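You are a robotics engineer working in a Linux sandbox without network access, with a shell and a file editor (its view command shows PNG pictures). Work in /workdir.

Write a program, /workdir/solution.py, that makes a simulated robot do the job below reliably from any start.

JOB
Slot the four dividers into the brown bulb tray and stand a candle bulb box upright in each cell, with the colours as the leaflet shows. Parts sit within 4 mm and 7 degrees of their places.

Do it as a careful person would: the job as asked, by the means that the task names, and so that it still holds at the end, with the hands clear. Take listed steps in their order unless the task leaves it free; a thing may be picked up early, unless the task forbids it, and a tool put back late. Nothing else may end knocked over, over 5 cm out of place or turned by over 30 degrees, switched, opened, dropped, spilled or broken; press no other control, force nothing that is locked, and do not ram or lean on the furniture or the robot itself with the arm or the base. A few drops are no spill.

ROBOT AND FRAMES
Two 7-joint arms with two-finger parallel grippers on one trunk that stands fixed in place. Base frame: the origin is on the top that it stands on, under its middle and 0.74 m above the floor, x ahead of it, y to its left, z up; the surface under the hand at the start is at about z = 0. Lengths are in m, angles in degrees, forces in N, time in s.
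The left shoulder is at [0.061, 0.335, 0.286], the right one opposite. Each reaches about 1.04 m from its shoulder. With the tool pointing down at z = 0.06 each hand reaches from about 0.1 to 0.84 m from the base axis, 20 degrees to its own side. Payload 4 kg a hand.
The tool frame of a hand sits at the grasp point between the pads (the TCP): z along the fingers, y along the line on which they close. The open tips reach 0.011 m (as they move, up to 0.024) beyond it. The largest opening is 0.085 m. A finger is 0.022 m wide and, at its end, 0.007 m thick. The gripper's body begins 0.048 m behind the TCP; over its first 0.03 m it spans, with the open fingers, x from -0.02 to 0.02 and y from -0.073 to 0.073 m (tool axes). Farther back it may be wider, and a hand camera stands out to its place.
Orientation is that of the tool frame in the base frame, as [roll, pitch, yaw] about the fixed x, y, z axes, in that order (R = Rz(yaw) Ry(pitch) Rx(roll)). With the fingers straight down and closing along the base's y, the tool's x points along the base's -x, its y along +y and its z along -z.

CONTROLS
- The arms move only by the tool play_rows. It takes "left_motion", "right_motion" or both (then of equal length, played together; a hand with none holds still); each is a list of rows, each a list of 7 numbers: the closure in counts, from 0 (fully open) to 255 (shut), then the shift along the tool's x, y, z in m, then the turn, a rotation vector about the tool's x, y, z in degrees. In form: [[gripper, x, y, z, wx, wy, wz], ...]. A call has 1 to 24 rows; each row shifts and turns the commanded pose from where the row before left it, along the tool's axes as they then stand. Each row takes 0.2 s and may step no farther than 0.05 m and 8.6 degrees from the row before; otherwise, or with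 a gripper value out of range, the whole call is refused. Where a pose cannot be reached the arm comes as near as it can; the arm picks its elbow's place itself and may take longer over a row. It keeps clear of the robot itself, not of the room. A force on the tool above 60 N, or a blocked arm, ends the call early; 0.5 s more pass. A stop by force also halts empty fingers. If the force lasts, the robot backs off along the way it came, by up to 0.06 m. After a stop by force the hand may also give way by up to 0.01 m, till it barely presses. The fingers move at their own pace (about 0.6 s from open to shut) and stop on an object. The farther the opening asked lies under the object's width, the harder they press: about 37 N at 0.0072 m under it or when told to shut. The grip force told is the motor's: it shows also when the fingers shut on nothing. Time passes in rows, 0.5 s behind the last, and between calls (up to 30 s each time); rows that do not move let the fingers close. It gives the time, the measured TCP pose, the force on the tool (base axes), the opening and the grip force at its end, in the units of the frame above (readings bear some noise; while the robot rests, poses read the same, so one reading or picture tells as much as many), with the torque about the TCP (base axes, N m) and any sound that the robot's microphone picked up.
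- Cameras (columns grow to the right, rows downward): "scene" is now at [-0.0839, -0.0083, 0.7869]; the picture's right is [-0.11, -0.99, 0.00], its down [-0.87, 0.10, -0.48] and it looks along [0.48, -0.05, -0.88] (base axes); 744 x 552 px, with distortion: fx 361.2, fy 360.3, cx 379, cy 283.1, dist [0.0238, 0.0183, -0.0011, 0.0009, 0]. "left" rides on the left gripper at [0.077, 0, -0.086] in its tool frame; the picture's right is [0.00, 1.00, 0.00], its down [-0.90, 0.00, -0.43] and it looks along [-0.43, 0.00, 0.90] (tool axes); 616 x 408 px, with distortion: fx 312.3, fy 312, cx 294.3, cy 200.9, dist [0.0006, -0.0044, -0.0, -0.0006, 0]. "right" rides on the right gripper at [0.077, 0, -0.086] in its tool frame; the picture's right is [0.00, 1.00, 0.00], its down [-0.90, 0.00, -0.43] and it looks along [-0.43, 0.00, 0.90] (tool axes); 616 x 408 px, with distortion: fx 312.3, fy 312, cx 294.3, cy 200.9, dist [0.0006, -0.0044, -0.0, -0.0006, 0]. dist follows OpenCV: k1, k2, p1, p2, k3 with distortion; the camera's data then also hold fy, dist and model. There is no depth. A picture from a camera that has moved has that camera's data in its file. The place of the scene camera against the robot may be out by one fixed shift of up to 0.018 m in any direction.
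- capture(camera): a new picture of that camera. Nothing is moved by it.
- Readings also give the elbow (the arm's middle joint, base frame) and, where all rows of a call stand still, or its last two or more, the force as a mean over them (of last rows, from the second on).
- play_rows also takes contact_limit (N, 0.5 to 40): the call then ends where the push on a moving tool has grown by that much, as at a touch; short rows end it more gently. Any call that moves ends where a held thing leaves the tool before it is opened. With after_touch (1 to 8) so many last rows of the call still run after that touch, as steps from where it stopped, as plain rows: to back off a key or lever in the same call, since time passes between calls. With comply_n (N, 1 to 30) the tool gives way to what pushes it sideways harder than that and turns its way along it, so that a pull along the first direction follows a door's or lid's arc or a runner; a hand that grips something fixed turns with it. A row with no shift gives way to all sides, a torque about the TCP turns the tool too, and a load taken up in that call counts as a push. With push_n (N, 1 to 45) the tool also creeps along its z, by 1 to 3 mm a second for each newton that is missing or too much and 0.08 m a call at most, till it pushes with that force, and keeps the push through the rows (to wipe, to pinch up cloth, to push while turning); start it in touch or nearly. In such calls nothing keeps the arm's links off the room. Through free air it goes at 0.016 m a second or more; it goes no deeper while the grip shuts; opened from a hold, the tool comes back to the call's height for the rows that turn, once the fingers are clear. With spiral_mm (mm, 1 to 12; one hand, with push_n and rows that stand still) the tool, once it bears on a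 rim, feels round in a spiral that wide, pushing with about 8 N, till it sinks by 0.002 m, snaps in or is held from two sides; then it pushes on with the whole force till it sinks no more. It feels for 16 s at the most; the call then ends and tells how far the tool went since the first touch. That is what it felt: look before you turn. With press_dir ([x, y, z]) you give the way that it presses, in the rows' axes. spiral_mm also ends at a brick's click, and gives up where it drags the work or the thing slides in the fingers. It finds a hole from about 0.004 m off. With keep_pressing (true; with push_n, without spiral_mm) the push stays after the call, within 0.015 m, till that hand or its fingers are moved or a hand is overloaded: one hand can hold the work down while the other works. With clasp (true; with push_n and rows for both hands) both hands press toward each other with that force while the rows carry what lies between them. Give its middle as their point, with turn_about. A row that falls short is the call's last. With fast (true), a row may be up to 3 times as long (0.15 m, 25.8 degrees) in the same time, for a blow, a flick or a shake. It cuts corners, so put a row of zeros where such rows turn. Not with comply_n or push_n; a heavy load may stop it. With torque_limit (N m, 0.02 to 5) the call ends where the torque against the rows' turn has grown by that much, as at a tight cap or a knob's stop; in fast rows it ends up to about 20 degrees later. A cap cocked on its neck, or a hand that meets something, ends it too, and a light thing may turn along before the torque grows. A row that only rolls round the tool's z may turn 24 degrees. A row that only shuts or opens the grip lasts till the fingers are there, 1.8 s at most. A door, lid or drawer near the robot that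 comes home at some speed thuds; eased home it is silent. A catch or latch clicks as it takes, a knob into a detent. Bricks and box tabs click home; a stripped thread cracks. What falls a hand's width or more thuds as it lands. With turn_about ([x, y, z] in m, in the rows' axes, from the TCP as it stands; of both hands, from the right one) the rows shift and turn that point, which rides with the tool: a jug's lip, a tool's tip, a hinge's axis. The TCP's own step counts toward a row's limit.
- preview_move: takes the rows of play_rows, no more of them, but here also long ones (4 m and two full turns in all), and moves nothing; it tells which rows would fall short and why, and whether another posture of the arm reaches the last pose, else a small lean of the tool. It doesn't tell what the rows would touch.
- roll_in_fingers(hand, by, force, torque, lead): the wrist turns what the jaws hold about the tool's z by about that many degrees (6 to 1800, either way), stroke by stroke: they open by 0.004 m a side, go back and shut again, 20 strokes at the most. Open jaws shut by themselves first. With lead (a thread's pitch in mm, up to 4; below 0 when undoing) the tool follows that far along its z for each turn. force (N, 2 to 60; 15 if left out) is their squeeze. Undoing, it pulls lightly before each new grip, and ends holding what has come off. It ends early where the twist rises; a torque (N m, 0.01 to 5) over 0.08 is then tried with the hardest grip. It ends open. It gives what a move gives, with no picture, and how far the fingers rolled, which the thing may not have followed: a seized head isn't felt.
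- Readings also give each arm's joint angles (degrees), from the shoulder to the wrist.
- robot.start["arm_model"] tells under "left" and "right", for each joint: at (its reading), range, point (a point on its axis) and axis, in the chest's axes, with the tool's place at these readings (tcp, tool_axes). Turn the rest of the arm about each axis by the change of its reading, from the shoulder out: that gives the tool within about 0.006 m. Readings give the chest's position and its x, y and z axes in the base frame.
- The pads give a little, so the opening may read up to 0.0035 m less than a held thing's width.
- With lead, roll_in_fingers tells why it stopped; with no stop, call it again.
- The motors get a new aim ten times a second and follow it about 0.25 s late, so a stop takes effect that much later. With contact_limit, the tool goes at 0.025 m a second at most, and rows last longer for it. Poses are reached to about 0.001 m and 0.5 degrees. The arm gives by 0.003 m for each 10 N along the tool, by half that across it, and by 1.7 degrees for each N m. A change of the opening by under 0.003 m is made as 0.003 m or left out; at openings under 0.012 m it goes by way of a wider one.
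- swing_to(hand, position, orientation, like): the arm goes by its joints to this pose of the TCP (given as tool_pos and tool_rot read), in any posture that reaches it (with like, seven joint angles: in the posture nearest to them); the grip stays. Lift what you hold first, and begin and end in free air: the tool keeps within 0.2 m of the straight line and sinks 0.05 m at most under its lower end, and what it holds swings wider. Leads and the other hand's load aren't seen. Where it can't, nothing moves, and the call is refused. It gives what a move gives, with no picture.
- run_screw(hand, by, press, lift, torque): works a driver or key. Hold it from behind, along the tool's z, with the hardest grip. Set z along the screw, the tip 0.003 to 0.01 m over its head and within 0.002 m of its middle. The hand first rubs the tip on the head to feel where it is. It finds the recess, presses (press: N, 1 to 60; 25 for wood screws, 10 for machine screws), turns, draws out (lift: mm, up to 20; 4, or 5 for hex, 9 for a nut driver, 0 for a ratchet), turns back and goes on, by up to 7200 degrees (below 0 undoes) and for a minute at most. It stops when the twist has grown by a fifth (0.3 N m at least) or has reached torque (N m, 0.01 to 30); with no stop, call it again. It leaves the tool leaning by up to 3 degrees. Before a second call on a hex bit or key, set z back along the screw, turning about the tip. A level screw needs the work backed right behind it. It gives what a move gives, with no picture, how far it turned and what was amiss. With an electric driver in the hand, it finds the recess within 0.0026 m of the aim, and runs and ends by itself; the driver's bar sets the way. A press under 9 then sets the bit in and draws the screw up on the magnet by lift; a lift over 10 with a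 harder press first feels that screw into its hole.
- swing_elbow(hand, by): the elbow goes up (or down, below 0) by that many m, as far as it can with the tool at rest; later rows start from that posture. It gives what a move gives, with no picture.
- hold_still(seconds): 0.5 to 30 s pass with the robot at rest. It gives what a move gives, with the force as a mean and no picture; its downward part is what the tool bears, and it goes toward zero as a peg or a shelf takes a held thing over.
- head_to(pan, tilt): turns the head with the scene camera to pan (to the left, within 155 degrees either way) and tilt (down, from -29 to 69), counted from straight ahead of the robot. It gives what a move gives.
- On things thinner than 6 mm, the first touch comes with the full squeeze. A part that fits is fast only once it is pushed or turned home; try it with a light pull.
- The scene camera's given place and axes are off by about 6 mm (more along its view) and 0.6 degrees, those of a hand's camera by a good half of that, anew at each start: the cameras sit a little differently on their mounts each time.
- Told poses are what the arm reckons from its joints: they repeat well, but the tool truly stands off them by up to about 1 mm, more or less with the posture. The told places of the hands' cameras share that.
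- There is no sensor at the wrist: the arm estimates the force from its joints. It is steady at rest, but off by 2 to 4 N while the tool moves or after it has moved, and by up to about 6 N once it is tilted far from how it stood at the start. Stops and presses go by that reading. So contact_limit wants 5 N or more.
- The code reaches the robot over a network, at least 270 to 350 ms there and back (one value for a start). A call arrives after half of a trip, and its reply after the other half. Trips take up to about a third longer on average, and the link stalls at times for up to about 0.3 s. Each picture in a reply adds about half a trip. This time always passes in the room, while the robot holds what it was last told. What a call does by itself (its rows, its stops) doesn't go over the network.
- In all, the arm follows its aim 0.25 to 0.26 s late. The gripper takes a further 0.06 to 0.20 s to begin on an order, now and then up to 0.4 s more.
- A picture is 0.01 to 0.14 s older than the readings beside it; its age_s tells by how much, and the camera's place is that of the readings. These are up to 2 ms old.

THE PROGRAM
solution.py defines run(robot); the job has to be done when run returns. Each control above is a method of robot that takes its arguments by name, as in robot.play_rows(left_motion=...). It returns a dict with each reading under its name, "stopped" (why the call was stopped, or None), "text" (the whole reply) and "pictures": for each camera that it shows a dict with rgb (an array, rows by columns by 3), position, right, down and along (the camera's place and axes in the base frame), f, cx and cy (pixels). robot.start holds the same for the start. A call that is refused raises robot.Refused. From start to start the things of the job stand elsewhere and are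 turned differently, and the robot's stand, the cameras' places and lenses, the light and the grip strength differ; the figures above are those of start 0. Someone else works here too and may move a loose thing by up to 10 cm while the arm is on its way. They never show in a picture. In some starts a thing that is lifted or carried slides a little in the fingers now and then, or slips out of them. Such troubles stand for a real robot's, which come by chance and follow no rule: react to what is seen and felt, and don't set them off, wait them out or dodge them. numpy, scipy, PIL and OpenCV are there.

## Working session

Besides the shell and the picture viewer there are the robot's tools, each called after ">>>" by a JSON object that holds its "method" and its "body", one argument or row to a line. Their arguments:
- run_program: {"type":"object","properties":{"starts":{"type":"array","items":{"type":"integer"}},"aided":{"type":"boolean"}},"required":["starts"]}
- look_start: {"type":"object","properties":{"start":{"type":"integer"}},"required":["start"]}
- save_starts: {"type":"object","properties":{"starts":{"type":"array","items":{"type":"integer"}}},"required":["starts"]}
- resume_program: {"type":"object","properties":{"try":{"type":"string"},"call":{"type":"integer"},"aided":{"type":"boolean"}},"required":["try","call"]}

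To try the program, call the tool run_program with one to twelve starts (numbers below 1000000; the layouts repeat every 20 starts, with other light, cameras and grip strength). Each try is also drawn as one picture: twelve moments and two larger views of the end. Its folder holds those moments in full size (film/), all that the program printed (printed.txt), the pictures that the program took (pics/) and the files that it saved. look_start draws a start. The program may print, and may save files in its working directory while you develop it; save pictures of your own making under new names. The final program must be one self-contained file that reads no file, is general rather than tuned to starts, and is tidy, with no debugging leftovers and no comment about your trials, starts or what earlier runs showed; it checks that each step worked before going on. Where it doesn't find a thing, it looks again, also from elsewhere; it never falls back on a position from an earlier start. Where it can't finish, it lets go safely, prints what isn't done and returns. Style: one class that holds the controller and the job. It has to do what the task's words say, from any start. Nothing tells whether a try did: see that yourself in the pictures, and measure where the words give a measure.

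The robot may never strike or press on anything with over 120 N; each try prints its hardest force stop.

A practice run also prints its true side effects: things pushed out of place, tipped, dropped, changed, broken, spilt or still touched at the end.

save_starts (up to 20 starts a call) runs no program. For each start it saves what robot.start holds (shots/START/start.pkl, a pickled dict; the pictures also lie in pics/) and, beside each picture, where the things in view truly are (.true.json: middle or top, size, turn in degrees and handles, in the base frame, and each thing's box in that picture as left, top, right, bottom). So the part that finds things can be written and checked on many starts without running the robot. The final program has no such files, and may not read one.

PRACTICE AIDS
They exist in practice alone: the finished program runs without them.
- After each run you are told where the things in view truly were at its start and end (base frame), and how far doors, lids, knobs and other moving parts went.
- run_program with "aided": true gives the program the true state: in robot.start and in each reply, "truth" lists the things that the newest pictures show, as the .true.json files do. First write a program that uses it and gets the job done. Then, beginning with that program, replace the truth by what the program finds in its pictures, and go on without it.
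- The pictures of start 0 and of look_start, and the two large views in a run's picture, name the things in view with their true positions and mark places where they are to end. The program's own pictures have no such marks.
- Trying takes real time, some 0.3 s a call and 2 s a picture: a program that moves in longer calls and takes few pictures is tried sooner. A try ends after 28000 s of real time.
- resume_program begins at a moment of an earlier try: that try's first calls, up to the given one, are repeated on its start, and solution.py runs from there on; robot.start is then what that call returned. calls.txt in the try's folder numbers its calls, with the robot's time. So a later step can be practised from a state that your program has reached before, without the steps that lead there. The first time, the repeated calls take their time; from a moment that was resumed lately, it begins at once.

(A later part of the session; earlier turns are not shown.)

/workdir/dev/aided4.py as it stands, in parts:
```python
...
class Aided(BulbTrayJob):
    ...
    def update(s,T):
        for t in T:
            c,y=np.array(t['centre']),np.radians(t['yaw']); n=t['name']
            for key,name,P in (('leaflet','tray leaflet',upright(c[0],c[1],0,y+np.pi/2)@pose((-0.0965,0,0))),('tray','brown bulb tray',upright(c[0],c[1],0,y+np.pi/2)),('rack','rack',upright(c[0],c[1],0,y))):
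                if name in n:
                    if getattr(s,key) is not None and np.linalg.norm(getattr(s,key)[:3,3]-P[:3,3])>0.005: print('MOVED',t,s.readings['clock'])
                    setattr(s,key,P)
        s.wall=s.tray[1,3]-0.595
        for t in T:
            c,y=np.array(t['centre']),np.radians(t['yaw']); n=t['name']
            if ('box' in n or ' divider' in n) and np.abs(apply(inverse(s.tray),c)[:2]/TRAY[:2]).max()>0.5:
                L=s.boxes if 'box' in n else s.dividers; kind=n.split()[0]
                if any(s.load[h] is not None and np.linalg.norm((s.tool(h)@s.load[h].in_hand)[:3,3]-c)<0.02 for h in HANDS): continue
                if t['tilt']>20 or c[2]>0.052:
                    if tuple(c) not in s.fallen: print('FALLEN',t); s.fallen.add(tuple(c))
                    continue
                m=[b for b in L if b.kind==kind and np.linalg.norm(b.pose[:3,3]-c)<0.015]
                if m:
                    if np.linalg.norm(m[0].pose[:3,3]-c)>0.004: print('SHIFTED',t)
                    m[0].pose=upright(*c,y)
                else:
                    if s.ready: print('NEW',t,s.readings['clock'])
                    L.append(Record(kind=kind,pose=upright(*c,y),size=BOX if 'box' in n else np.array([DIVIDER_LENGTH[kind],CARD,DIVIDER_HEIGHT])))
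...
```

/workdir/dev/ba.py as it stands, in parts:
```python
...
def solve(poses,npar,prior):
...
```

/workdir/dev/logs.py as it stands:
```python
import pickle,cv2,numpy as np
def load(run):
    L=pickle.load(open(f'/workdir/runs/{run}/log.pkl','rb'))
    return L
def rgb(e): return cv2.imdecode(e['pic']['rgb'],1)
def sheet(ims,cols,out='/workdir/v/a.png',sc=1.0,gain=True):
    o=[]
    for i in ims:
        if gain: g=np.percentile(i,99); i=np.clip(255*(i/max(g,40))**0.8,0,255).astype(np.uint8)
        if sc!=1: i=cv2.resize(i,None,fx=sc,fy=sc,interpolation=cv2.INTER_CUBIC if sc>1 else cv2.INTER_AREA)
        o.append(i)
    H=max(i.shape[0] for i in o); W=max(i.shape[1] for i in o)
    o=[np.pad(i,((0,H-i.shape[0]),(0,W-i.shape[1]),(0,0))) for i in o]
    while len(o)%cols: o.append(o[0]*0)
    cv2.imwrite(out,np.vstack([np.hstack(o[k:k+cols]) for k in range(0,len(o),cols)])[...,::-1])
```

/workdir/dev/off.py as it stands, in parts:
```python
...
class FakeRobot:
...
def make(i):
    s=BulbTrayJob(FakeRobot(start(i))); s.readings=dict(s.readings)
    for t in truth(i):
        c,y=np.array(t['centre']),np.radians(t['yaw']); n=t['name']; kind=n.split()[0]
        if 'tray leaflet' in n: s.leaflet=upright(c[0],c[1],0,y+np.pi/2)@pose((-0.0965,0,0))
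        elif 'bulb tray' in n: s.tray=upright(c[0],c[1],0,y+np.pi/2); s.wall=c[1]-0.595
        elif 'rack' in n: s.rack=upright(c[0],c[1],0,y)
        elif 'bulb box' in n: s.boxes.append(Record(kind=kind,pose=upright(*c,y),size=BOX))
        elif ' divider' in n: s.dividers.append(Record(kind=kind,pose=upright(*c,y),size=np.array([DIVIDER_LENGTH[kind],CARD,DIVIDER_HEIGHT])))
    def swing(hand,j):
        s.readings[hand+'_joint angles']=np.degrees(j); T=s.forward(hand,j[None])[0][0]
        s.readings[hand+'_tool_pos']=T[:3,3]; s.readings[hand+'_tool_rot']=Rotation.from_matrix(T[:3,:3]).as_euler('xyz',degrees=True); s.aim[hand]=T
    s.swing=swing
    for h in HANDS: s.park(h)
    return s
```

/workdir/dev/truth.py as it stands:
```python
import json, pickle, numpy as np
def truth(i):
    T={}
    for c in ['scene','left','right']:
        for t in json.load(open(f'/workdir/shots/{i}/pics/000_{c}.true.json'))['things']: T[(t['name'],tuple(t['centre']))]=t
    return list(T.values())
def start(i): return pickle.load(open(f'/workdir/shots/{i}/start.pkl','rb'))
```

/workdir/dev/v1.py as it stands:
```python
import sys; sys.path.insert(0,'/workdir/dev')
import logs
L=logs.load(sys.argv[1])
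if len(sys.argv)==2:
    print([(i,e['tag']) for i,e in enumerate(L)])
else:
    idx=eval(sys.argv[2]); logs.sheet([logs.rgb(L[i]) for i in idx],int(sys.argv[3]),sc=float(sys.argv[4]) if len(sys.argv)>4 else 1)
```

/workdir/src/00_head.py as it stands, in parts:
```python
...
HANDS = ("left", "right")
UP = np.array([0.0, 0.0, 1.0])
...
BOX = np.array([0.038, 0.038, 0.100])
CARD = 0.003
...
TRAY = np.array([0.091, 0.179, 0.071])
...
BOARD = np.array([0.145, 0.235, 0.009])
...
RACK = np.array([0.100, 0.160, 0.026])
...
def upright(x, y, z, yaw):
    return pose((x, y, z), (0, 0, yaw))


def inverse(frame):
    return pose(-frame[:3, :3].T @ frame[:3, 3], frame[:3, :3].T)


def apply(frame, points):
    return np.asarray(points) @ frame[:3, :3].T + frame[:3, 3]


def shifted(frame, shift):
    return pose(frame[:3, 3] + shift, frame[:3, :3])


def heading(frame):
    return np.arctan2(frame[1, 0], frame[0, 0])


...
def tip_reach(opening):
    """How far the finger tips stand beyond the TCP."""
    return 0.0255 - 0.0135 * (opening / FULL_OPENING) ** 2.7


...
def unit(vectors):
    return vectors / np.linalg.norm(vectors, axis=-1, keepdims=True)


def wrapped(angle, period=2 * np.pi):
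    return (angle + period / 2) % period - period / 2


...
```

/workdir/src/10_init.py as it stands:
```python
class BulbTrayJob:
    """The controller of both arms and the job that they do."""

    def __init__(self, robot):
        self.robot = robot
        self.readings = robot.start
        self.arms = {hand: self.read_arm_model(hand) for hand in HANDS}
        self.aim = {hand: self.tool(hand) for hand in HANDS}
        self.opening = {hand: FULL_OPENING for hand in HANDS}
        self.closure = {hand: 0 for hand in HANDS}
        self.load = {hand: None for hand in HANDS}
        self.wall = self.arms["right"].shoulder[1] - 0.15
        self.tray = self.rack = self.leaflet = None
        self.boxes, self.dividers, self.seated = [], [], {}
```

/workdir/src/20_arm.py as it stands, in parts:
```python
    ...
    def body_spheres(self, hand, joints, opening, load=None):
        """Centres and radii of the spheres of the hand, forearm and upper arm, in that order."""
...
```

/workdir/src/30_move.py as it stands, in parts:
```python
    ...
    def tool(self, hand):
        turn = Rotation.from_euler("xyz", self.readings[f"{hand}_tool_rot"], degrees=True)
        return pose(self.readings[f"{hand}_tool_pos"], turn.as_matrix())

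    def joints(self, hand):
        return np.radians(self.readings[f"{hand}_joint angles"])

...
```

View /workdir/v/a.png

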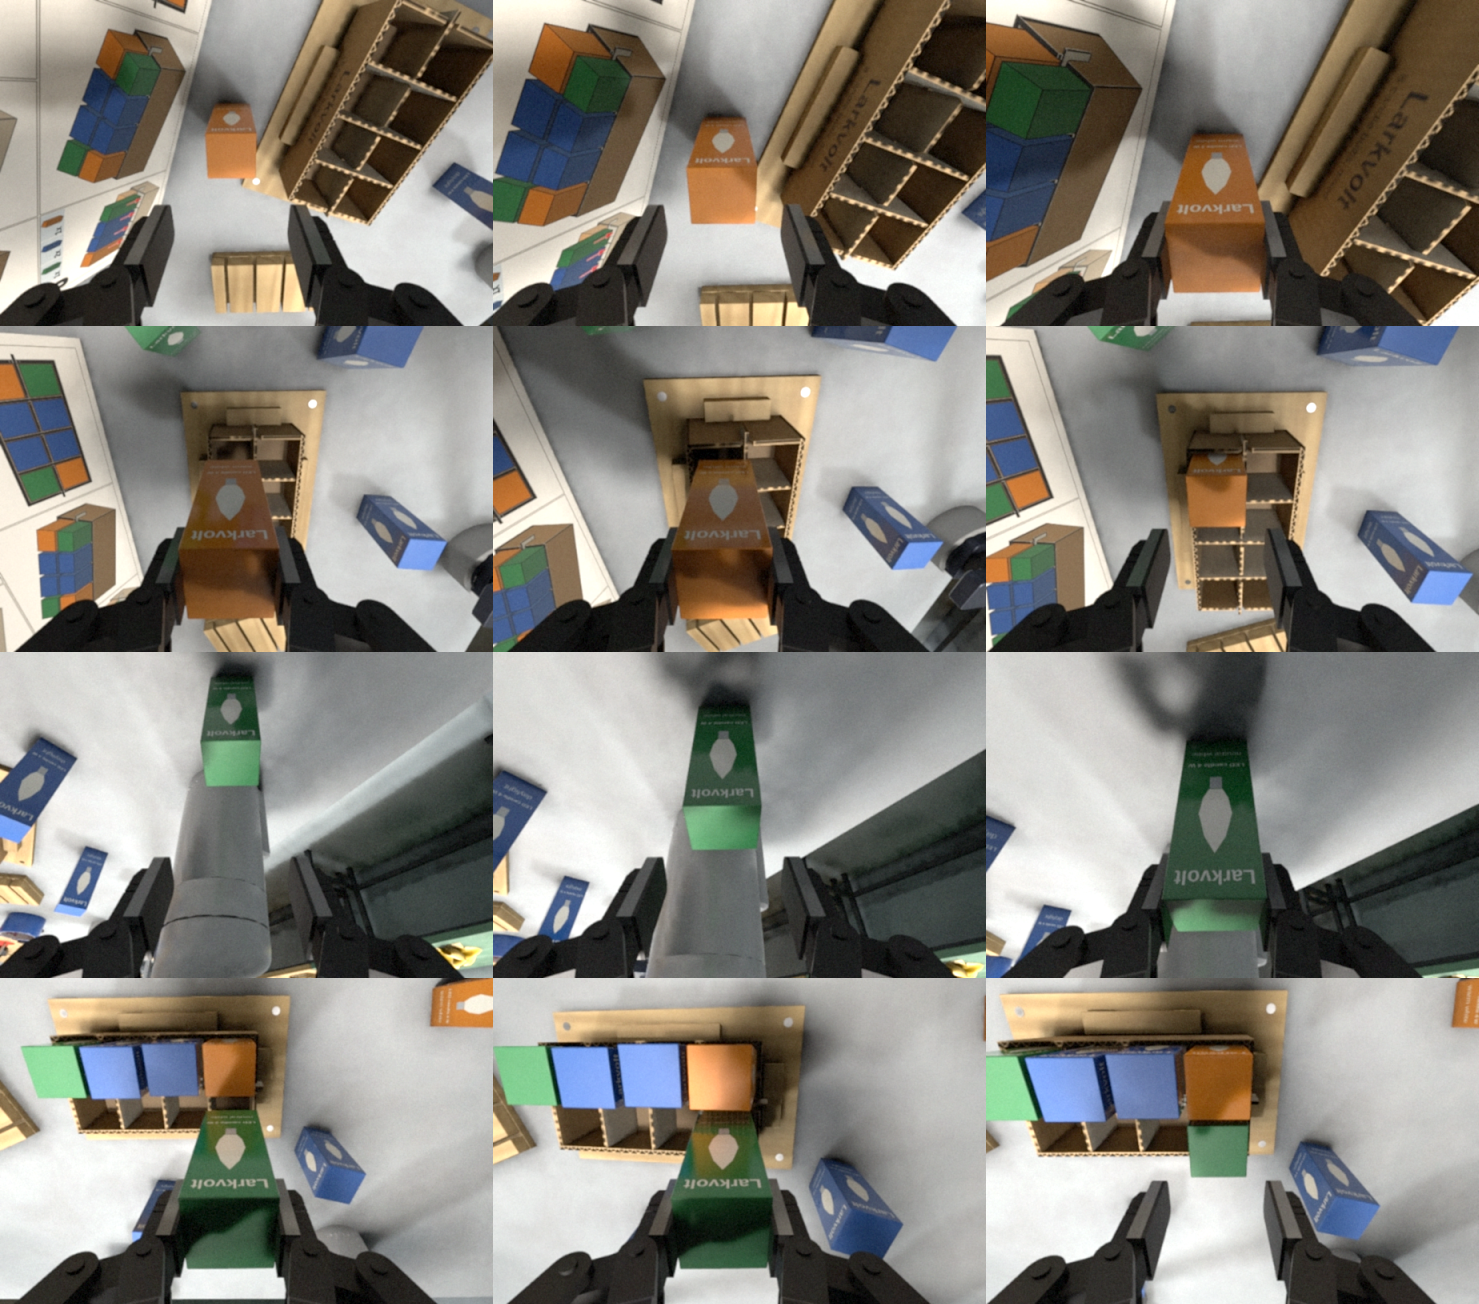

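```bash
cd /workdir && cat > dev/q1.py <<'E'
import sys; sys.path.insert(0,'/workdir/dev')
import logs
from truth import *
print([(t['name'][:5],t['centre'][:2]) for t in truth(19) if 'box' in t['name']])
L=logs.load('009_start19')
for i,e in enumerate(L):
    g=[(t['centre'],t['tilt']) for t in e['truth'] if t['name'].startswith('green')]
    if i>12: print(i,e['tag'],e['read']['clock'],e['read']['right_tool_pos'],e['read']['right_grip_width'],g)
E
python3 dev/q1.py; grep -n "" runs/009_start19/calls.txt | sed -n 1,5p
```

```text
[('green', [0.555, -0.364]), ('blue ', [0.063, -0.184]), ('blue ', [0.231, 0.071]), ('orang', [0.369, -0.214]), ('orang', [0.479, -0.301]), ('blue ', [0.455, -0.081]), ('blue ', [0.217, -0.097]), ('green', [0.226, -0.214])]
13 hover orange 133.9 [0.369, -0.2134, 0.1955] 0.0564 [([0.555, -0.364, 0.05], 0), ([0.226, -0.214, 0.05], 0)]
14 near orange 136.0 [0.369, -0.2138, 0.1411] 0.0559 [([0.555, -0.364, 0.05], 0), ([0.226, -0.214, 0.05], 0)]
15 carried 152.0 [0.3604, -0.0706, 0.2238] 0.0375 [([0.555, -0.364, 0.05], 0), ([0.226, -0.214, 0.05], 0)]
16 hover blue 175.6 [0.2312, 0.0711, 0.1954] 0.0557 [([0.555, -0.364, 0.05], 0), ([0.226, -0.214, 0.05], 0)]
17 near blue 177.7 [0.2312, 0.0706, 0.1412] 0.0559 [([0.555, -0.364, 0.05], 0), ([0.226, -0.214, 0.05], 0)]
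18 carried 189.1 [0.362, -0.0277, 0.2237] 0.0373 [([0.555, -0.364, 0.05], 0), ([0.226, -0.214, 0.05], 0)]
19 hover blue 212.1 [0.4555, -0.0807, 0.196] 0.0557 [([0.555, -0.364, 0.05], 0), ([0.226, -0.214, 0.05], 0)]
20 near blue 214.2 [0.4552, -0.0813, 0.1412] 0.0557 [([0.555, -0.364, 0.05], 0), ([0.226, -0.214, 0.05], 0)]
21 carried 227.1 [0.3617, 0.0158, 0.2238] 0.0375 [([0.555, -0.364, 0.05], 0), ([0.226, -0.214, 0.05], 0)]
22 hover green 251.3 [0.5547, -0.3642, 0.1955] 0.0568 [([0.555, -0.364, 0.05], 0), ([0.226, -0.214, 0.05], 0)]
23 near green 253.5 [0.5549, -0.3645, 0.141] 0.0568 [([0.555, -0.364, 0.05], 0), ([0.226, -0.214, 0.05], 0)]
24 carried 276.2 [0.3616, 0.0596, 0.2235] 0.0444 [([0.555, -0.364, 0.05], 0), ([0.226, -0.214, 0.05], 0)]
25 hover green 308.4 [0.5547, -0.3637, 0.1957] 0.0564 [([0.555, -0.364, 0.05], 0), ([0.226, -0.214, 0.05], 0)]
26 near green 310.5 [0.5551, -0.364, 0.1408] 0.0564 [([0.555, -0.364, 0.05], 0), ([0.226, -0.214, 0.05], 0)]
27 carried 321.0 [0.318, -0.0724, 0.2238] 0.0375 [([0.318, -0.073, 0.178], 0), ([0.226, -0.214, 0.05], 0)]
28 hover blue 340.0 [0.2164, -0.0974, 0.1964] 0.0557 [([0.317, -0.071, 0.063], 0), ([0.226, -0.214, 0.05], 0)]
29 near blue 342.2 [0.2172, -0.0971, 0.1403] 0.0557 [([0.317, -0.071, 0.063], 0), ([0.226, -0.214, 0.05], 0)]
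30 carried 350.9 [0.3172, 0.0159, 0.2237] 0.0375 [([0.317, -0.071, 0.063], 0), ([0.226, -0.214, 0.05], 0)]
31 hover blue 376.7 [0.0647, -0.1794, 0.2045] 0.0568 [([0.317, -0.071, 0.063], 0), ([0.226, -0.214, 0.05], 0)]
32 near blue 378.9 [0.0646, -0.1797, 0.1492] 0.0568 [([0.317, -0.071, 0.063], 0), ([0.226, -0.214, 0.05], 0)]
33 carried 391.6 [0.3497, -0.3446, 0.2196] 0.0375 [([0.317, -0.071, 0.063], 0), ([0.226, -0.214, 0.05], 0)]
34 hover blue 405.2 [0.3501, -0.3497, 0.206] 0.0557 [([0.317, -0.071, 0.063], 0), ([0.226, -0.214, 0.05], 0)]
35 near blue 407.3 [0.3499, -0.349, 0.151] 0.0557 [([0.317, -0.071, 0.063], 0), ([0.226, -0.214, 0.05], 0)]
36 carried 419.4 [0.3164, -0.0275, 0.2339] 0.0373 [([0.317, -0.071, 0.063], 0), ([0.226, -0.214, 0.05], 0)]
37 hover orange 438.7 [0.4792, -0.3017, 0.2053] 0.0557 [([0.317, -0.071, 0.063], 0), ([0.226, -0.214, 0.05], 0)]
38 near orange 440.8 [0.4791, -0.3013, 0.1508] 0.0557 [([0.317, -0.071, 0.063], 0), ([0.226, -0.214, 0.05], 0)]
39 carried 451.5 [0.3165, 0.0598, 0.2334] 0.0375 [([0.317, -0.071, 0.063], 0), ([0.226, -0.214, 0.05], 0)]
40 final 477.6 [0.3386, -0.0061, 0.2199] 0.0455 [([0.318, -0.07, 0.063], 0), ([0.226, -0.214, 0.05], 0)]
41 final 481.2 [0.33, -0.3303, 0.3805] 0.0455 [([0.318, -0.07, 0.063], 0), ([0.226, -0.214, 0.05], 0)]
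1:1 1.5 s play_rows
2:2 3.3 s play_rows
3:3 5.8 s swing_to
4:4 8.2 s swing_to
5:5 10.7 s swing_to
```

```bash
cd /workdir && cat > dev/q2.py <<'E'
exec(open('dev/off.py').read())
import logs
np.set_printoptions(suppress=True,linewidth=200,precision=3)
def cast(image):
    pixels = cv2.resize(image.astype(np.float32), None, fx=0.125, fy=0.125, interpolation=cv2.INTER_AREA).reshape(-1, 3) + 1
    pixels = pixels[(pixels.mean(1) >= np.percentile(pixels.mean(1), 45)) & (pixels.max(1) < 254)]
    tint = np.log(pixels / pixels.mean(1, keepdims=True))
    cast = np.zeros(3)
    for width in (0.12, 0.08, 0.05, 0.04, 0.04):
        weight = np.exp(-np.sum((tint - cast) ** 2, 1) / (2 * width ** 2)) + 1e-9
        cast = weight @ tint / weight.sum()
    return cast[0]-cast[1],cast[1]-cast[2],weight @ pixels.mean(1) / weight.sum()
for r in ['005_start0']+['007_start%d'%i for i in (1,2,3,4)]+['008_start%d'%i for i in (5,6,7,8,9)]:
    L=logs.load(r)
    for cam in ('left','right'):
        C=np.array([cast(logs.rgb(e)) for e in L if e['cam']==cam])
        if len(C): print(r,cam,[np.percentile(C[:,k],[0,10,50,90,100]) for k in (0,1)],np.percentile(C[:,2],[0,10,50,90,100]).round())
E
python3 dev/q2.py; python3 dev/v1.py 008_start6 "[50,51,52,53,54,55]" 3 0.8
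```

```text
005_start0 left [array([-0.044, -0.043, -0.04 , -0.033, -0.009]), array([0.013, 0.013, 0.015, 0.021, 0.06 ])] [ 85.  93. 105. 115. 118.]
005_start0 right [array([-0.035, -0.031, -0.026, -0.022,  0.   ]), array([-0.006, -0.003,  0.   ,  0.004,  0.033])] [ 75.  83. 101. 115. 130.]
007_start1 left [array([-0.012, -0.011, -0.006, -0.002,  0.046]), array([0.023, 0.024, 0.027, 0.031, 0.118])] [ 54.  76.  89. 102. 105.]
007_start1 right [array([-0.009, -0.001,  0.005,  0.007,  0.028]), array([0.029, 0.03 , 0.035, 0.037, 0.062])] [ 80. 101. 109. 116. 123.]
007_start2 left [array([-0.   ,  0.001,  0.006,  0.014,  0.032]), array([0.045, 0.046, 0.048, 0.055, 0.084])] [ 80.  86.  97. 110. 115.]
007_start2 right [array([-0.009, -0.003,  0.002,  0.007,  0.026]), array([0.038, 0.042, 0.046, 0.053, 0.077])] [ 65.  79. 102. 116. 128.]
007_start3 left [array([-0.137, -0.135, -0.13 , -0.124, -0.091]), array([-0.031, -0.029, -0.027, -0.022,  0.042])] [ 78.  92. 105. 118. 122.]
007_start3 right [array([-0.033, -0.03 , -0.027, -0.024, -0.005]), array([0.008, 0.011, 0.014, 0.017, 0.041])] [ 77.  95. 116. 130. 144.]
007_start4 left [array([-0.016, -0.015, -0.012, -0.01 , -0.008]), array([0.04 , 0.041, 0.042, 0.045, 0.046])] [75. 81. 86. 92. 96.]
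007_start4 right [array([-0.043, -0.02 , -0.017, -0.013,  0.006]), array([-0.026, -0.014, -0.011, -0.008,  0.019])] [ 60.  83.  94. 106. 117.]
008_start5 left [array([-0.017, -0.013, -0.006,  0.002,  0.011]), array([-0.007, -0.004,  0.   ,  0.005,  0.016])] [ 72.  83.  97. 111. 118.]
008_start5 right [array([-0.102, -0.095, -0.089, -0.085, -0.055]), array([-0.057, -0.053, -0.049, -0.046, -0.008])] [ 72.  86.  94. 103. 110.]
008_start6 left [array([-0.041, -0.04 , -0.036, -0.034, -0.031]), array([-0.011, -0.01 , -0.004, -0.002,  0.001])] [ 84.  88.  96. 104. 109.]
008_start6 right [array([-0.054, -0.05 , -0.047, -0.044, -0.032]), array([-0.012, -0.006, -0.002,  0.002,  0.019])] [ 80.  87.  98. 107. 113.]
008_start7 left [array([-0.068, -0.066, -0.063, -0.059, -0.045]), array([-0.017, -0.016, -0.013, -0.01 ,  0.015])] [ 76.  86.  96. 103. 114.]
008_start7 right [array([-0.011, -0.007, -0.001,  0.003,  0.021]), array([0.011, 0.012, 0.016, 0.02 , 0.044])] [ 66.  77.  90. 100. 109.]
008_start8 left [array([-0.014, -0.013, -0.003, -0.001,  0.003]), array([0.05 , 0.052, 0.056, 0.058, 0.062])] [ 89.  95. 104. 112. 122.]
008_start8 right [array([-0.013, -0.006,  0.001,  0.004,  0.016]), array([0.06 , 0.068, 0.07 , 0.073, 0.088])] [ 83.  92. 102. 117. 125.]
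008_start9 left [array([-0.038, -0.037, -0.032, -0.029, -0.027]), array([0.009, 0.011, 0.017, 0.021, 0.023])] [ 77.  85.  97. 109. 118.]
008_start9 right [array([-0.05 , -0.044, -0.038, -0.035, -0.016]), array([0.017, 0.025, 0.029, 0.034, 0.058])] [ 58.  70.  83.  93. 102.]
```

View /workdir/v/a.png

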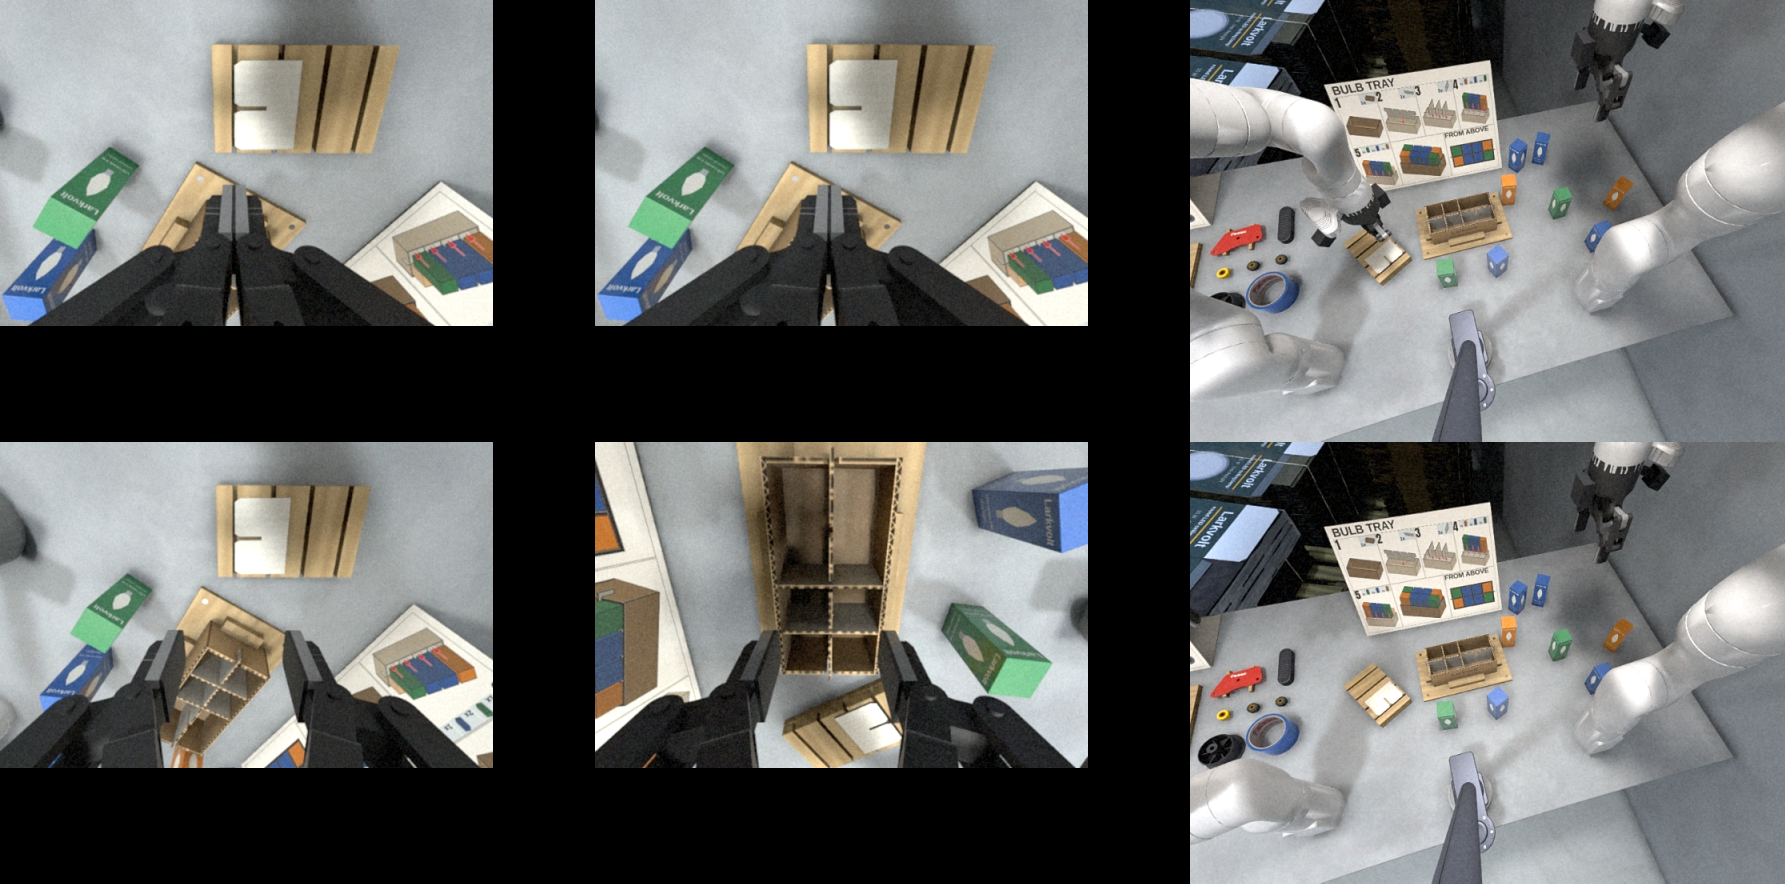

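```bash
cd /workdir && cat > src/02_vision.py <<'E'
# ---------------------------------------------------------------------- pictures

def undistorted(picture):
    """The picture as a pinhole camera would take it, and that camera's matrix."""
    lens = np.array([[picture["f"], 0, picture["cx"]],
                     [0, picture.get("fy", picture["f"]), picture["cy"]], [0, 0, 1.0]])
    distortion = np.array(picture.get("dist", np.zeros(5)), float)
    return cv2.undistort(np.ascontiguousarray(picture["rgb"]), lens, distortion).astype(np.float32), lens


def bench_grey(image):
    """The colour cast and the brightness of the grey that fills most of a picture."""
    pixels = cv2.resize(image, None, fx=0.125, fy=0.125, interpolation=cv2.INTER_AREA).reshape(-1, 3) + 1
    pixels = pixels[pixels.mean(1) >= np.percentile(pixels.mean(1), 45)]
    tint = np.log(pixels / pixels.mean(1, keepdims=True))
    cast = np.zeros(3)
    for width in (0.12, 0.08, 0.05, 0.04, 0.04):
        weight = np.exp(-np.sum((tint - cast) ** 2, 1) / (2 * width ** 2)) + 1e-9
        cast = weight @ tint / weight.sum()
    return np.exp(cast), weight @ pixels.mean(1) / weight.sum()


def colour_maps(image):
    """How much each pixel of a balanced picture looks like each material, from 0 to 1."""
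    logs = np.log(cv2.GaussianBlur(image, (0, 0), 0.8) + 0.04)
    red, yellow = logs[..., 0] - logs[..., 1], logs[..., 1] - logs[..., 2]

    def above(value, softness=0.08):
        return np.clip(0.5 + value / softness, 0, 1)

    lit = above(logs.max(2) + 1.7, 0.3)
    maps = {"blue": above(-0.17 - yellow) * above(0.05 - red),
            "green": above(-0.2 - red) * above(yellow - 0.08),
            "orange": (above(red - np.minimum(0.19 + 0.36 * yellow, 0.46)) * above(yellow - 0.25)
                       * above(0.8 - red))}
    maps["brown"] = above(yellow - 0.15) * above(red - 0.05) * above(0.6 - red) * (1 - maps["orange"])
    maps["paper"] = above(logs[..., 1] - 0.05, 0.3) * above(red + yellow - 0.05) * above(0.2 - yellow)
    return {name: share * lit for name, share in maps.items()}


def project(view, points):
    """The pixels of points; those behind the camera land far outside the picture."""
    seen = apply(inverse(view.pose), points) @ view.lens.T
    return np.where(seen[..., 2:] > 0.01, seen[..., :2] / np.maximum(seen[..., 2:], 0.01), -1e4)


def on_level(view, pixels, height):
    """Where the rays through pixels meet a level plane."""
    pixels = np.asarray(pixels, float)
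    rays = np.concatenate([pixels, np.ones_like(pixels[..., :1])], -1) @ np.linalg.inv(view.lens).T
    rays = rays @ view.pose[:3, :3].T
    return view.pose[:3, 3] + rays * (height - view.pose[2, 3]) / np.minimum(rays[..., 2:], -1e-3)


def sample(image, pixels, outside=0.0):
    """The picture's values at an array of pixels."""
    flat = pixels.reshape(-1, pixels.shape[-2], 2).astype(np.float32)
    values = cv2.remap(image, flat, None, cv2.INTER_LINEAR, borderValue=(outside,) * 4)
    return values.reshape(pixels.shape[:-1] + image.shape[2:])


def in_sight(view, points, blocks=()):
    """Which points lie inside the picture with neither the robot nor a block before them."""
    pixels = project(view, points)
    seen = sample(view.clear, pixels.reshape(1, -1, 2)).reshape(pixels.shape[:-1]) > 0.99
    for frame, size in blocks:
        eye, local = apply(inverse(frame), view.pose[:3, 3]), apply(inverse(frame), points)
        half, ray = np.asarray(size) / 2 - 0.0003, local - eye + 1e-12
        enter = ((-half * np.sign(ray) - eye) / ray).max(-1)
        leave = ((half * np.sign(ray) - eye) / ray).min(-1)
        seen &= (enter > leave) | (enter > 1) | (leave < 0)
    return seen


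# ---------------------------------------------------------------------- shapes

CORNERS = np.array(list(itertools.product((-0.5, 0.5), repeat=3)))


def standing(size, foot=0.0, x=0.0, y=0.0):
    """A block (pose, size) with its underside at the given height."""
    return pose((x, y, foot + size[2] / 2)), np.asarray(size, float)


def placed(frame, blocks):
    return [(frame @ block, size) for block, size in blocks]


def line(start, end, width=0.0, piece=0.0153):
    """A straight edge, or a cut edge of card of some width, as rows of (start, end, width)."""
    count = max(round(np.linalg.norm(np.subtract(end, start)) / piece), 1)
    stops = np.linspace(start, end, count + 1)
    return np.c_[stops[:-1], stops[1:], np.full(count, width)]


def block_edges(block, piece=0.0153):
    corners = apply(block[0], CORNERS * block[1])
    pairs = [(i, i + bit) for i in range(8) for bit in (1, 2, 4) if not i & bit]
    return np.vstack([line(corners[i], corners[j], piece=piece) for i, j in pairs])


def silhouette(view, blocks, corner=(0, 0), shape=None):
    """The mask of blocks in the picture, or in a window of it."""
    mask = np.zeros(shape or view.image.shape[:2], np.uint8)
    for frame, size in blocks:
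        pixels = project(view, apply(frame, CORNERS * size))
        if pixels.min() > -5e3:
            cv2.fillConvexPoly(mask, cv2.convexHull(np.int32((pixels - corner) * 8)), 1, shift=3)
    return mask


def match_silhouette(view, evidence, blocks, frames, reach):
    """Slides a shape over the bench from each of the frames; gives the best (score, frame)."""
    best = (-1.0, frames[0])
    for frame in frames:
        shape = placed(frame, blocks)
        pixels = np.vstack([project(view, apply(block, CORNERS * size)) for block, size in shape])
        scale = view.lens[0, 0] / np.linalg.norm(frame[:3, 3] - view.pose[:3, 3])
        rim, slide = int(0.006 * scale) + 2, int(reach * scale) + 1
        corner = np.floor(pixels.min(0)) - rim
        width, height = np.int32(pixels.max(0) - corner) + rim + 2
        if max(width, height) > 900:
            continue
        inside = silhouette(view, shape, corner, (height, width))
        around = cv2.dilate(inside, np.ones((2 * rim + 1,) * 2, np.uint8)) - inside
        template = np.float32(inside / max(inside.sum(), 1) - 0.7 * around / max(around.sum(), 1))
        window = cv2.warpAffine(evidence, np.c_[np.eye(2), slide - corner],
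                                (int(width) + 2 * slide, int(height) + 2 * slide))
        _, score, _, at = cv2.minMaxLoc(cv2.matchTemplate(window, template, cv2.TM_CCORR))
        if score > best[0]:
            middle = (frame @ blocks[0][0])[:3, 3]
            moved = on_level(view, project(view, middle) + np.subtract(at, slide), middle[2])
            best = (score, shifted(frame, moved - middle))
    return best


# ---------------------------------------------------------------------- fitting edges

def edge_candidates(view, frame, lines, reach):
    """Looks across each line for edges, or for the flutes of a cut edge of card.

    Gives the lines' normals in the picture, and the offsets along them and the strengths
    of the likeliest candidates.
    """
    start, end = project(view, apply(frame, lines[:, :3])), project(view, apply(frame, lines[:, 3:6]))
    normals = unit((end - start)[:, ::-1] * [1, -1])
    offsets = np.arange(-reach - 6, reach + 6.1, 0.5)
    along = np.linspace(start, end, 16, endpoint=False).swapaxes(0, 1) + (end - start)[:, None] / 32
    patch = sample(view.image, along[:, :, None] + offsets[:, None] * normals[:, None, None])
    level = ndimage.gaussian_filter1d(patch.mean((1, 3)), 6, axis=1) + 0.25
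    slope = ndimage.gaussian_filter1d(patch.mean(1), 1.3, axis=1, order=1) * 2
    tone = slope.mean(2, keepdims=True)
    response = np.linalg.norm(tone + 2.5 * (slope - tone), axis=2) / level / 0.12
    cut = lines[:, 6] > 0
    if cut.any():
        middles = (lines[cut, :3] + lines[cut, 3:6]) / 2
        aside = unit(np.cross(UP, lines[cut, 3:6] - lines[cut, :3])) * lines[cut, 6:]
        span = project(view, apply(frame, middles + aside)) - project(view, apply(frame, middles))
        width = np.maximum(np.abs(np.sum(span * normals[cut], 1)), 2)
        flutes = np.abs(np.fft.rfft(np.diff(patch[cut].mean(3), axis=1), 16, axis=1))
        flutes = np.sqrt(flutes[:, 2] ** 2 / 0.6 + 0.5 * flutes[:, 4] ** 2 / 2) / 8 / level[cut]
        window = np.exp(-(np.subtract.outer(offsets, offsets) / (0.45 * width[:, None, None])) ** 2)
        flutes = (window @ flutes[..., None])[..., 0] / window.sum(2)
        response[cut] = np.maximum(flutes - np.percentile(flutes, 20, axis=1)[:, None], 0) / 0.04
    before, here, after = response[:, 11:-13], response[:, 12:-12], response[:, 13:-11]
    peaks = np.where((here > before) & (here >= after), here, 0)
    places = offsets[12:-12] + 0.25 * (after - before) / np.maximum(2 * here - before - after, 1e-9)
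    best = np.argsort(-peaks, axis=1)[:, :int(reach / 4) + 2]
    peaks = np.take_along_axis(peaks, best, 1)
    places = np.where(peaks > 0, np.take_along_axis(places, best, 1), 0)
    return normals, places, peaks ** 2 / (peaks ** 2 + 0.5 * peaks + 0.5)


def fit(views, shape, frame, freedom, hidden_by=()):
    """Moves a shape until its lines lie on the edges in the views.

    `freedom` holds the likely errors along and about the frame's axes. Gives the pose, the
    share of the visible lines that found an edge, their number, and what each was matched to.
    """
    freedom = np.asarray(freedom, float)
    moves = np.diag(freedom)[freedom > 0]
    middles = (shape.lines[:, :3] + shape.lines[:, 3:6]) / 2
    random = np.random.default_rng(0)
    change = np.zeros(len(moves))

    def moved(amounts):
        return frame @ pose(*np.split(amounts @ moves, 2))

    for stage in range(3):
        now, parts = moved(change), []
        for view in views:
            ends = apply(now, shape.lines[:, :6].reshape(-1, 2, 3))
            seen = in_sight(view, 0.9 * ends + 0.1 * ends[:, ::-1], [*placed(now, shape.blocks), *hidden_by])
            seen = seen.all(1) & (np.linalg.norm(np.diff(project(view, ends), axis=1)[:, 0], axis=1) > 2.5)
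            pixels = project(view, apply(now, middles[seen]))
            slopes = np.stack([project(view, apply(moved(change + 0.01 * step), middles[seen])) - pixels
                               for step in np.eye(len(moves))], 1) / 0.01
            if seen.any():
                parts.append(Record(view=view, index=np.flatnonzero(seen), pixels=pixels, slopes=slopes))
        if sum(len(part.index) for part in parts) < 3:
            return Record(pose=frame, support=0.0, count=0, parts=[])
        spread = np.percentile(np.concatenate([np.linalg.norm(p.slopes, axis=1).max(1) for p in parts]), 80)
        reach = int(np.clip(2.5 * spread * (1, 0.3, 0)[stage], 3, 32))
        for part in parts:
            part.normals, part.places, part.strengths = edge_candidates(
                part.view, now, shape.lines[part.index], reach)
        slopes = np.vstack([np.einsum("npk,nk->np", part.slopes, part.normals) for part in parts])
        places, strengths = (np.vstack([getattr(part, name) for part in parts])
                             for name in ("places", "strengths"))

        def votes(steps, tolerance):
            return strengths * np.exp(-0.5 * ((places - (steps @ slopes.T)[..., None]) / tolerance) ** 2)

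        steps = np.zeros((1, len(moves)))
        for scatter in ((1.2, 0.5, 0.2, 0.08), (0.3, 0.1), ())[stage]:
            noise = random.normal(size=(150 * len(moves), len(moves))) * scatter
            steps = np.vstack([steps, steps[random.integers(len(steps), size=len(noise))] + noise])
            score = votes(steps, max(0.3 * scatter * spread, 0.8)).max(2).sum(1)
            steps = steps[np.argsort(0.3 * np.sum((change + steps) ** 2, 1) - score)[:12]]
        step = steps[0]
        for tolerance in (1.2, 1.0, 0.8, 0.8, 0.8):
            weights = votes(step, tolerance)
            targets, weights = np.sum(weights * places, 1) / (weights.sum(1) + 1e-9), weights.max(1)
            normal = slopes.T * weights @ slopes + 0.3 * np.eye(len(moves))
            step = np.linalg.solve(normal, slopes.T @ (weights * targets) - 0.3 * change)
        change = change + step
    cuts = np.cumsum([len(part.index) for part in parts])[:-1]
    for part, target, weight in zip(parts, np.split(targets, cuts), np.split(weights, cuts)):
        part.points, part.weights = middles[part.index], weight
        part.pixels = part.pixels + target[:, None] * part.normals
    return Record(pose=moved(change), support=weights.mean(), count=len(weights), parts=parts)


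E
cat > src/03_shapes.py <<'E'
def tray_shape():
    x, y = (TRAY[:2] - CARD) / 2
    rim = [line((side * x, -y, TRAY[2]), (side * x, y, TRAY[2]), CARD) for side in (-1, 1)]
    rim += [line((side * 0.006, end * y, TRAY[2]), (side * (x - CARD), end * y, TRAY[2]), CARD)
            for side in (-1, 1) for end in (-1, 1)]
    return Record(lines=np.vstack(rim), blocks=[standing(TRAY), standing(BOARD)])


def board_shape():
    lines = block_edges(standing(BOARD))
    return Record(lines=lines[np.minimum(lines[:, 2], lines[:, 5]) > BOARD[2] / 2], blocks=tray_shape().blocks)


def solid_shape(block):
    return Record(lines=block_edges(block), blocks=[block])


TRAY_SHAPE, BOARD_SHAPE = tray_shape(), board_shape()
MOUNTED_TRAY_SHAPE = Record(lines=np.vstack([TRAY_SHAPE.lines, BOARD_SHAPE.lines]), blocks=TRAY_SHAPE.blocks)
RACK_SHAPE, BOX_SHAPE = solid_shape(standing(RACK)), solid_shape((np.eye(4), BOX))


E
cat > src/40_see.py <<'E'
    # ------------------------------------------------------------------ looking

    def look(self, camera):
        """Takes a picture; gives it balanced, with its camera's pose and colour maps."""
        picture = self.robot.capture(camera=camera)["pictures"][camera]
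        image, lens = undistorted(picture)
        cast, brightness = bench_grey(image)
        self.casts[camera].append(cast)
        clear = cv2.erode(np.uint8(image.max(2) > 0), np.ones((5, 5), np.uint8), borderValue=0)
        image /= np.float32(np.median(self.casts[camera], 0) * brightness)
        if camera == "scene":
            axes = np.array([picture["right"], picture["down"], picture["along"]]).T
            carrier = pose(picture["position"], Rotation.from_matrix(axes).as_matrix())
        else:
            carrier = self.tool(camera)
        view = Record(camera=camera, image=image, lens=lens, carrier=carrier,
                      pose=carrier @ self.mounts[camera], colours=colour_maps(image))
        view.clear = np.float32(clear & ~self.robot_mask(view))
        return view

    def robot_mask(self, view):
        """The pixels that the arms cover."""
        mask = np.zeros(view.image.shape[:2], np.uint8)
        for hand in HANDS:
            centres, radii, in_hand = self.body_spheres(hand, self.joints(hand)[None], self.opening[hand])
            column = self.arms[hand].shoulder * np.linspace([1, 1, 0.1], [1, 1, 1], 7)
            centres, radii = np.vstack([centres[0], column]), np.r_[radii, np.full(7, 0.05)]
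            if hand == view.camera:
                centres, radii = centres[in_hand:], radii[in_hand:]
                for side in (-1, 1):
                    mask |= silhouette(view, placed(view.carrier, self.finger_blocks(hand, side)))
            depths = apply(inverse(view.pose), centres)[:, 2]
            for pixel, radius, depth in zip(project(view, centres), radii, depths):
                if depth > 1.5 * radius:
                    cv2.circle(mask, np.int32(pixel), int(view.lens[0, 0] * radius / depth), 1, -1)
        return mask

    def finger_blocks(self, hand, side):
        """Blocks in the tool frame that cover a finger as its camera sees it."""
        pad, tip = self.opening[hand] / 2, tip_reach(self.opening[hand])
        return [(pose((0, side * (pad + 0.006), tip - 0.02)), (0.024, 0.012, 0.042)),
                (pose((0, side * (pad + 0.013), tip - 0.046)), (0.03, 0.024, 0.03)),
                (pose((0, side * (pad + 0.03), tip - 0.056)), (0.032, 0.045, 0.018))]

E
python3 - <<'E'
import re
s=open('/workdir/src/10_init.py').read()
s=s.replace("        self.wall =","""        self.mounts = {"scene": np.eye(4), "left": CAMERA_MOUNT, "right": CAMERA_MOUNT}
        self.casts = {camera: [] for camera in self.mounts}
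        self.wall =""")
open('/workdir/src/10_init.py','w').write(s)
s=open('/workdir/src/03_shapes.py').read()
s+='CAMERA_MOUNT = pose((0.077, 0, -0.086), Rotation.from_euler("xyz", (-25.5, 0, 90), degrees=True).as_matrix())\n\n\n'
open('/workdir/src/03_shapes.py','w').write(s)
E
cat >> dev/off.py <<'E'
import logs
np.set_printoptions(suppress=True,linewidth=200,precision=2)
def blank(i):
    s=BulbTrayJob(FakeRobot(start(i%20))); s.readings=dict(s.readings); return s
def replay(s,e):
    s.readings=dict(e['read']); s.robot.capture=lambda camera:{'pictures':{camera:dict(e['pic'],rgb=logs.rgb(e))}}
    for h in HANDS: s.opening[h]=s.readings[h+'_grip_width']
    v=s.look(e['cam']); v.truth=e.get('truth'); v.tag=e['tag']; return v
def tpose(T,name):
    o=[]
    for t in T:
        c,y=np.array(t['centre']),np.radians(t['yaw'])
        if name in t['name']:
            o.append(upright(c[0],c[1],0,y+np.pi/2)@pose((-0.0965,0,0)) if 'leaflet' in name else upright(c[0],c[1],0,y+np.pi/2) if 'tray' in name else upright(c[0],c[1],0,y) if 'rack' in name else upright(*c,y))
    return o
def show(v,sc=1,mask=False):
    im=np.clip(v.image,0,None)**0.8*150
    if mask: im[...,0]+=60*(1-v.clear)
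    return cv2.resize(np.clip(im,0,255).astype(np.uint8),None,fx=sc,fy=sc,interpolation=cv2.INTER_CUBIC)
def draw(im,v,frame,lines,col=(255,0,255),sc=1):
    for l in lines:
        p=(project(v,apply(frame,l[:6].reshape(2,3)))+.5)*sc-.5
        if p.min()>-5e3: cv2.line(im,np.int32(p[0]*8),np.int32(p[1]*8),col,1,cv2.LINE_AA,3)
def drawfit(im,v,f,sc=1):
    for p in f.parts:
        if p.view is v:
            for q,w,n in zip(project(v,apply(f.pose,p.points)),p.weights,p.normals):
                q=(q+.5)*sc-.5; d=n[::-1]*[1,-1]*2*sc; cv2.line(im,np.int32((q-d)*8),np.int32((q+d)*8),(int(255*(1-w)),int(255*w),0),1,cv2.LINE_AA,3)
def err(a,b,period=np.pi): return np.r_[(a[:3,3]-b[:3,3])*1000,np.degrees(wrapped(heading(a)-heading(b),period))]
RICH=['005_start0']+['007_start%d'%i for i in (1,2,3,4)]+['008_start%d'%i for i in (4,5,6,7,8,9)]
E
cat > dev/q3.py <<'E'
exec(open('dev/off.py').read())
import time
ims=[]
L=logs.load('008_start7'); s=blank(7)
for k in (1,2,3,4,20,59):
    v=replay(s,L[k]); im=show(v,1,True)
    T=tpose(v.truth,'bulb tray')
    T=tpose(truth(7),'brown bulb tray')[0]
    t=time.time(); f=fit([v],MOUNTED_TRAY_SHAPE,T,[.004,.004,.003,.01,.01,.02]); print(k,f.support,f.count,err(f.pose,T),time.time()-t)
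    drawfit(im,v,f); ims.append(im)
logs.sheet(ims,3,gain=False)
E
python3 dev/q3.py
```

```text
1 0.3104099964931487 66 [-5.03  2.29 -2.25 -0.01] 0.02516961097717285
2 0.4396553465441826 65 [0.91 7.82 8.9  0.31] 0.03238034248352051
3 0.4347522028669439 45 [ 2.19 -1.07  7.35  0.34] 0.024380207061767578
4 0.42631187256420705 60 [ 9.88 -0.9  -2.35  0.45] 0.02932429313659668
20 0.0 0 [0. 0. 0. 0.] 0.0006821155548095703
59 0.41682854552354304 17 [ 6.55  0.65 -1.15  0.67] 0.013104438781738281
```

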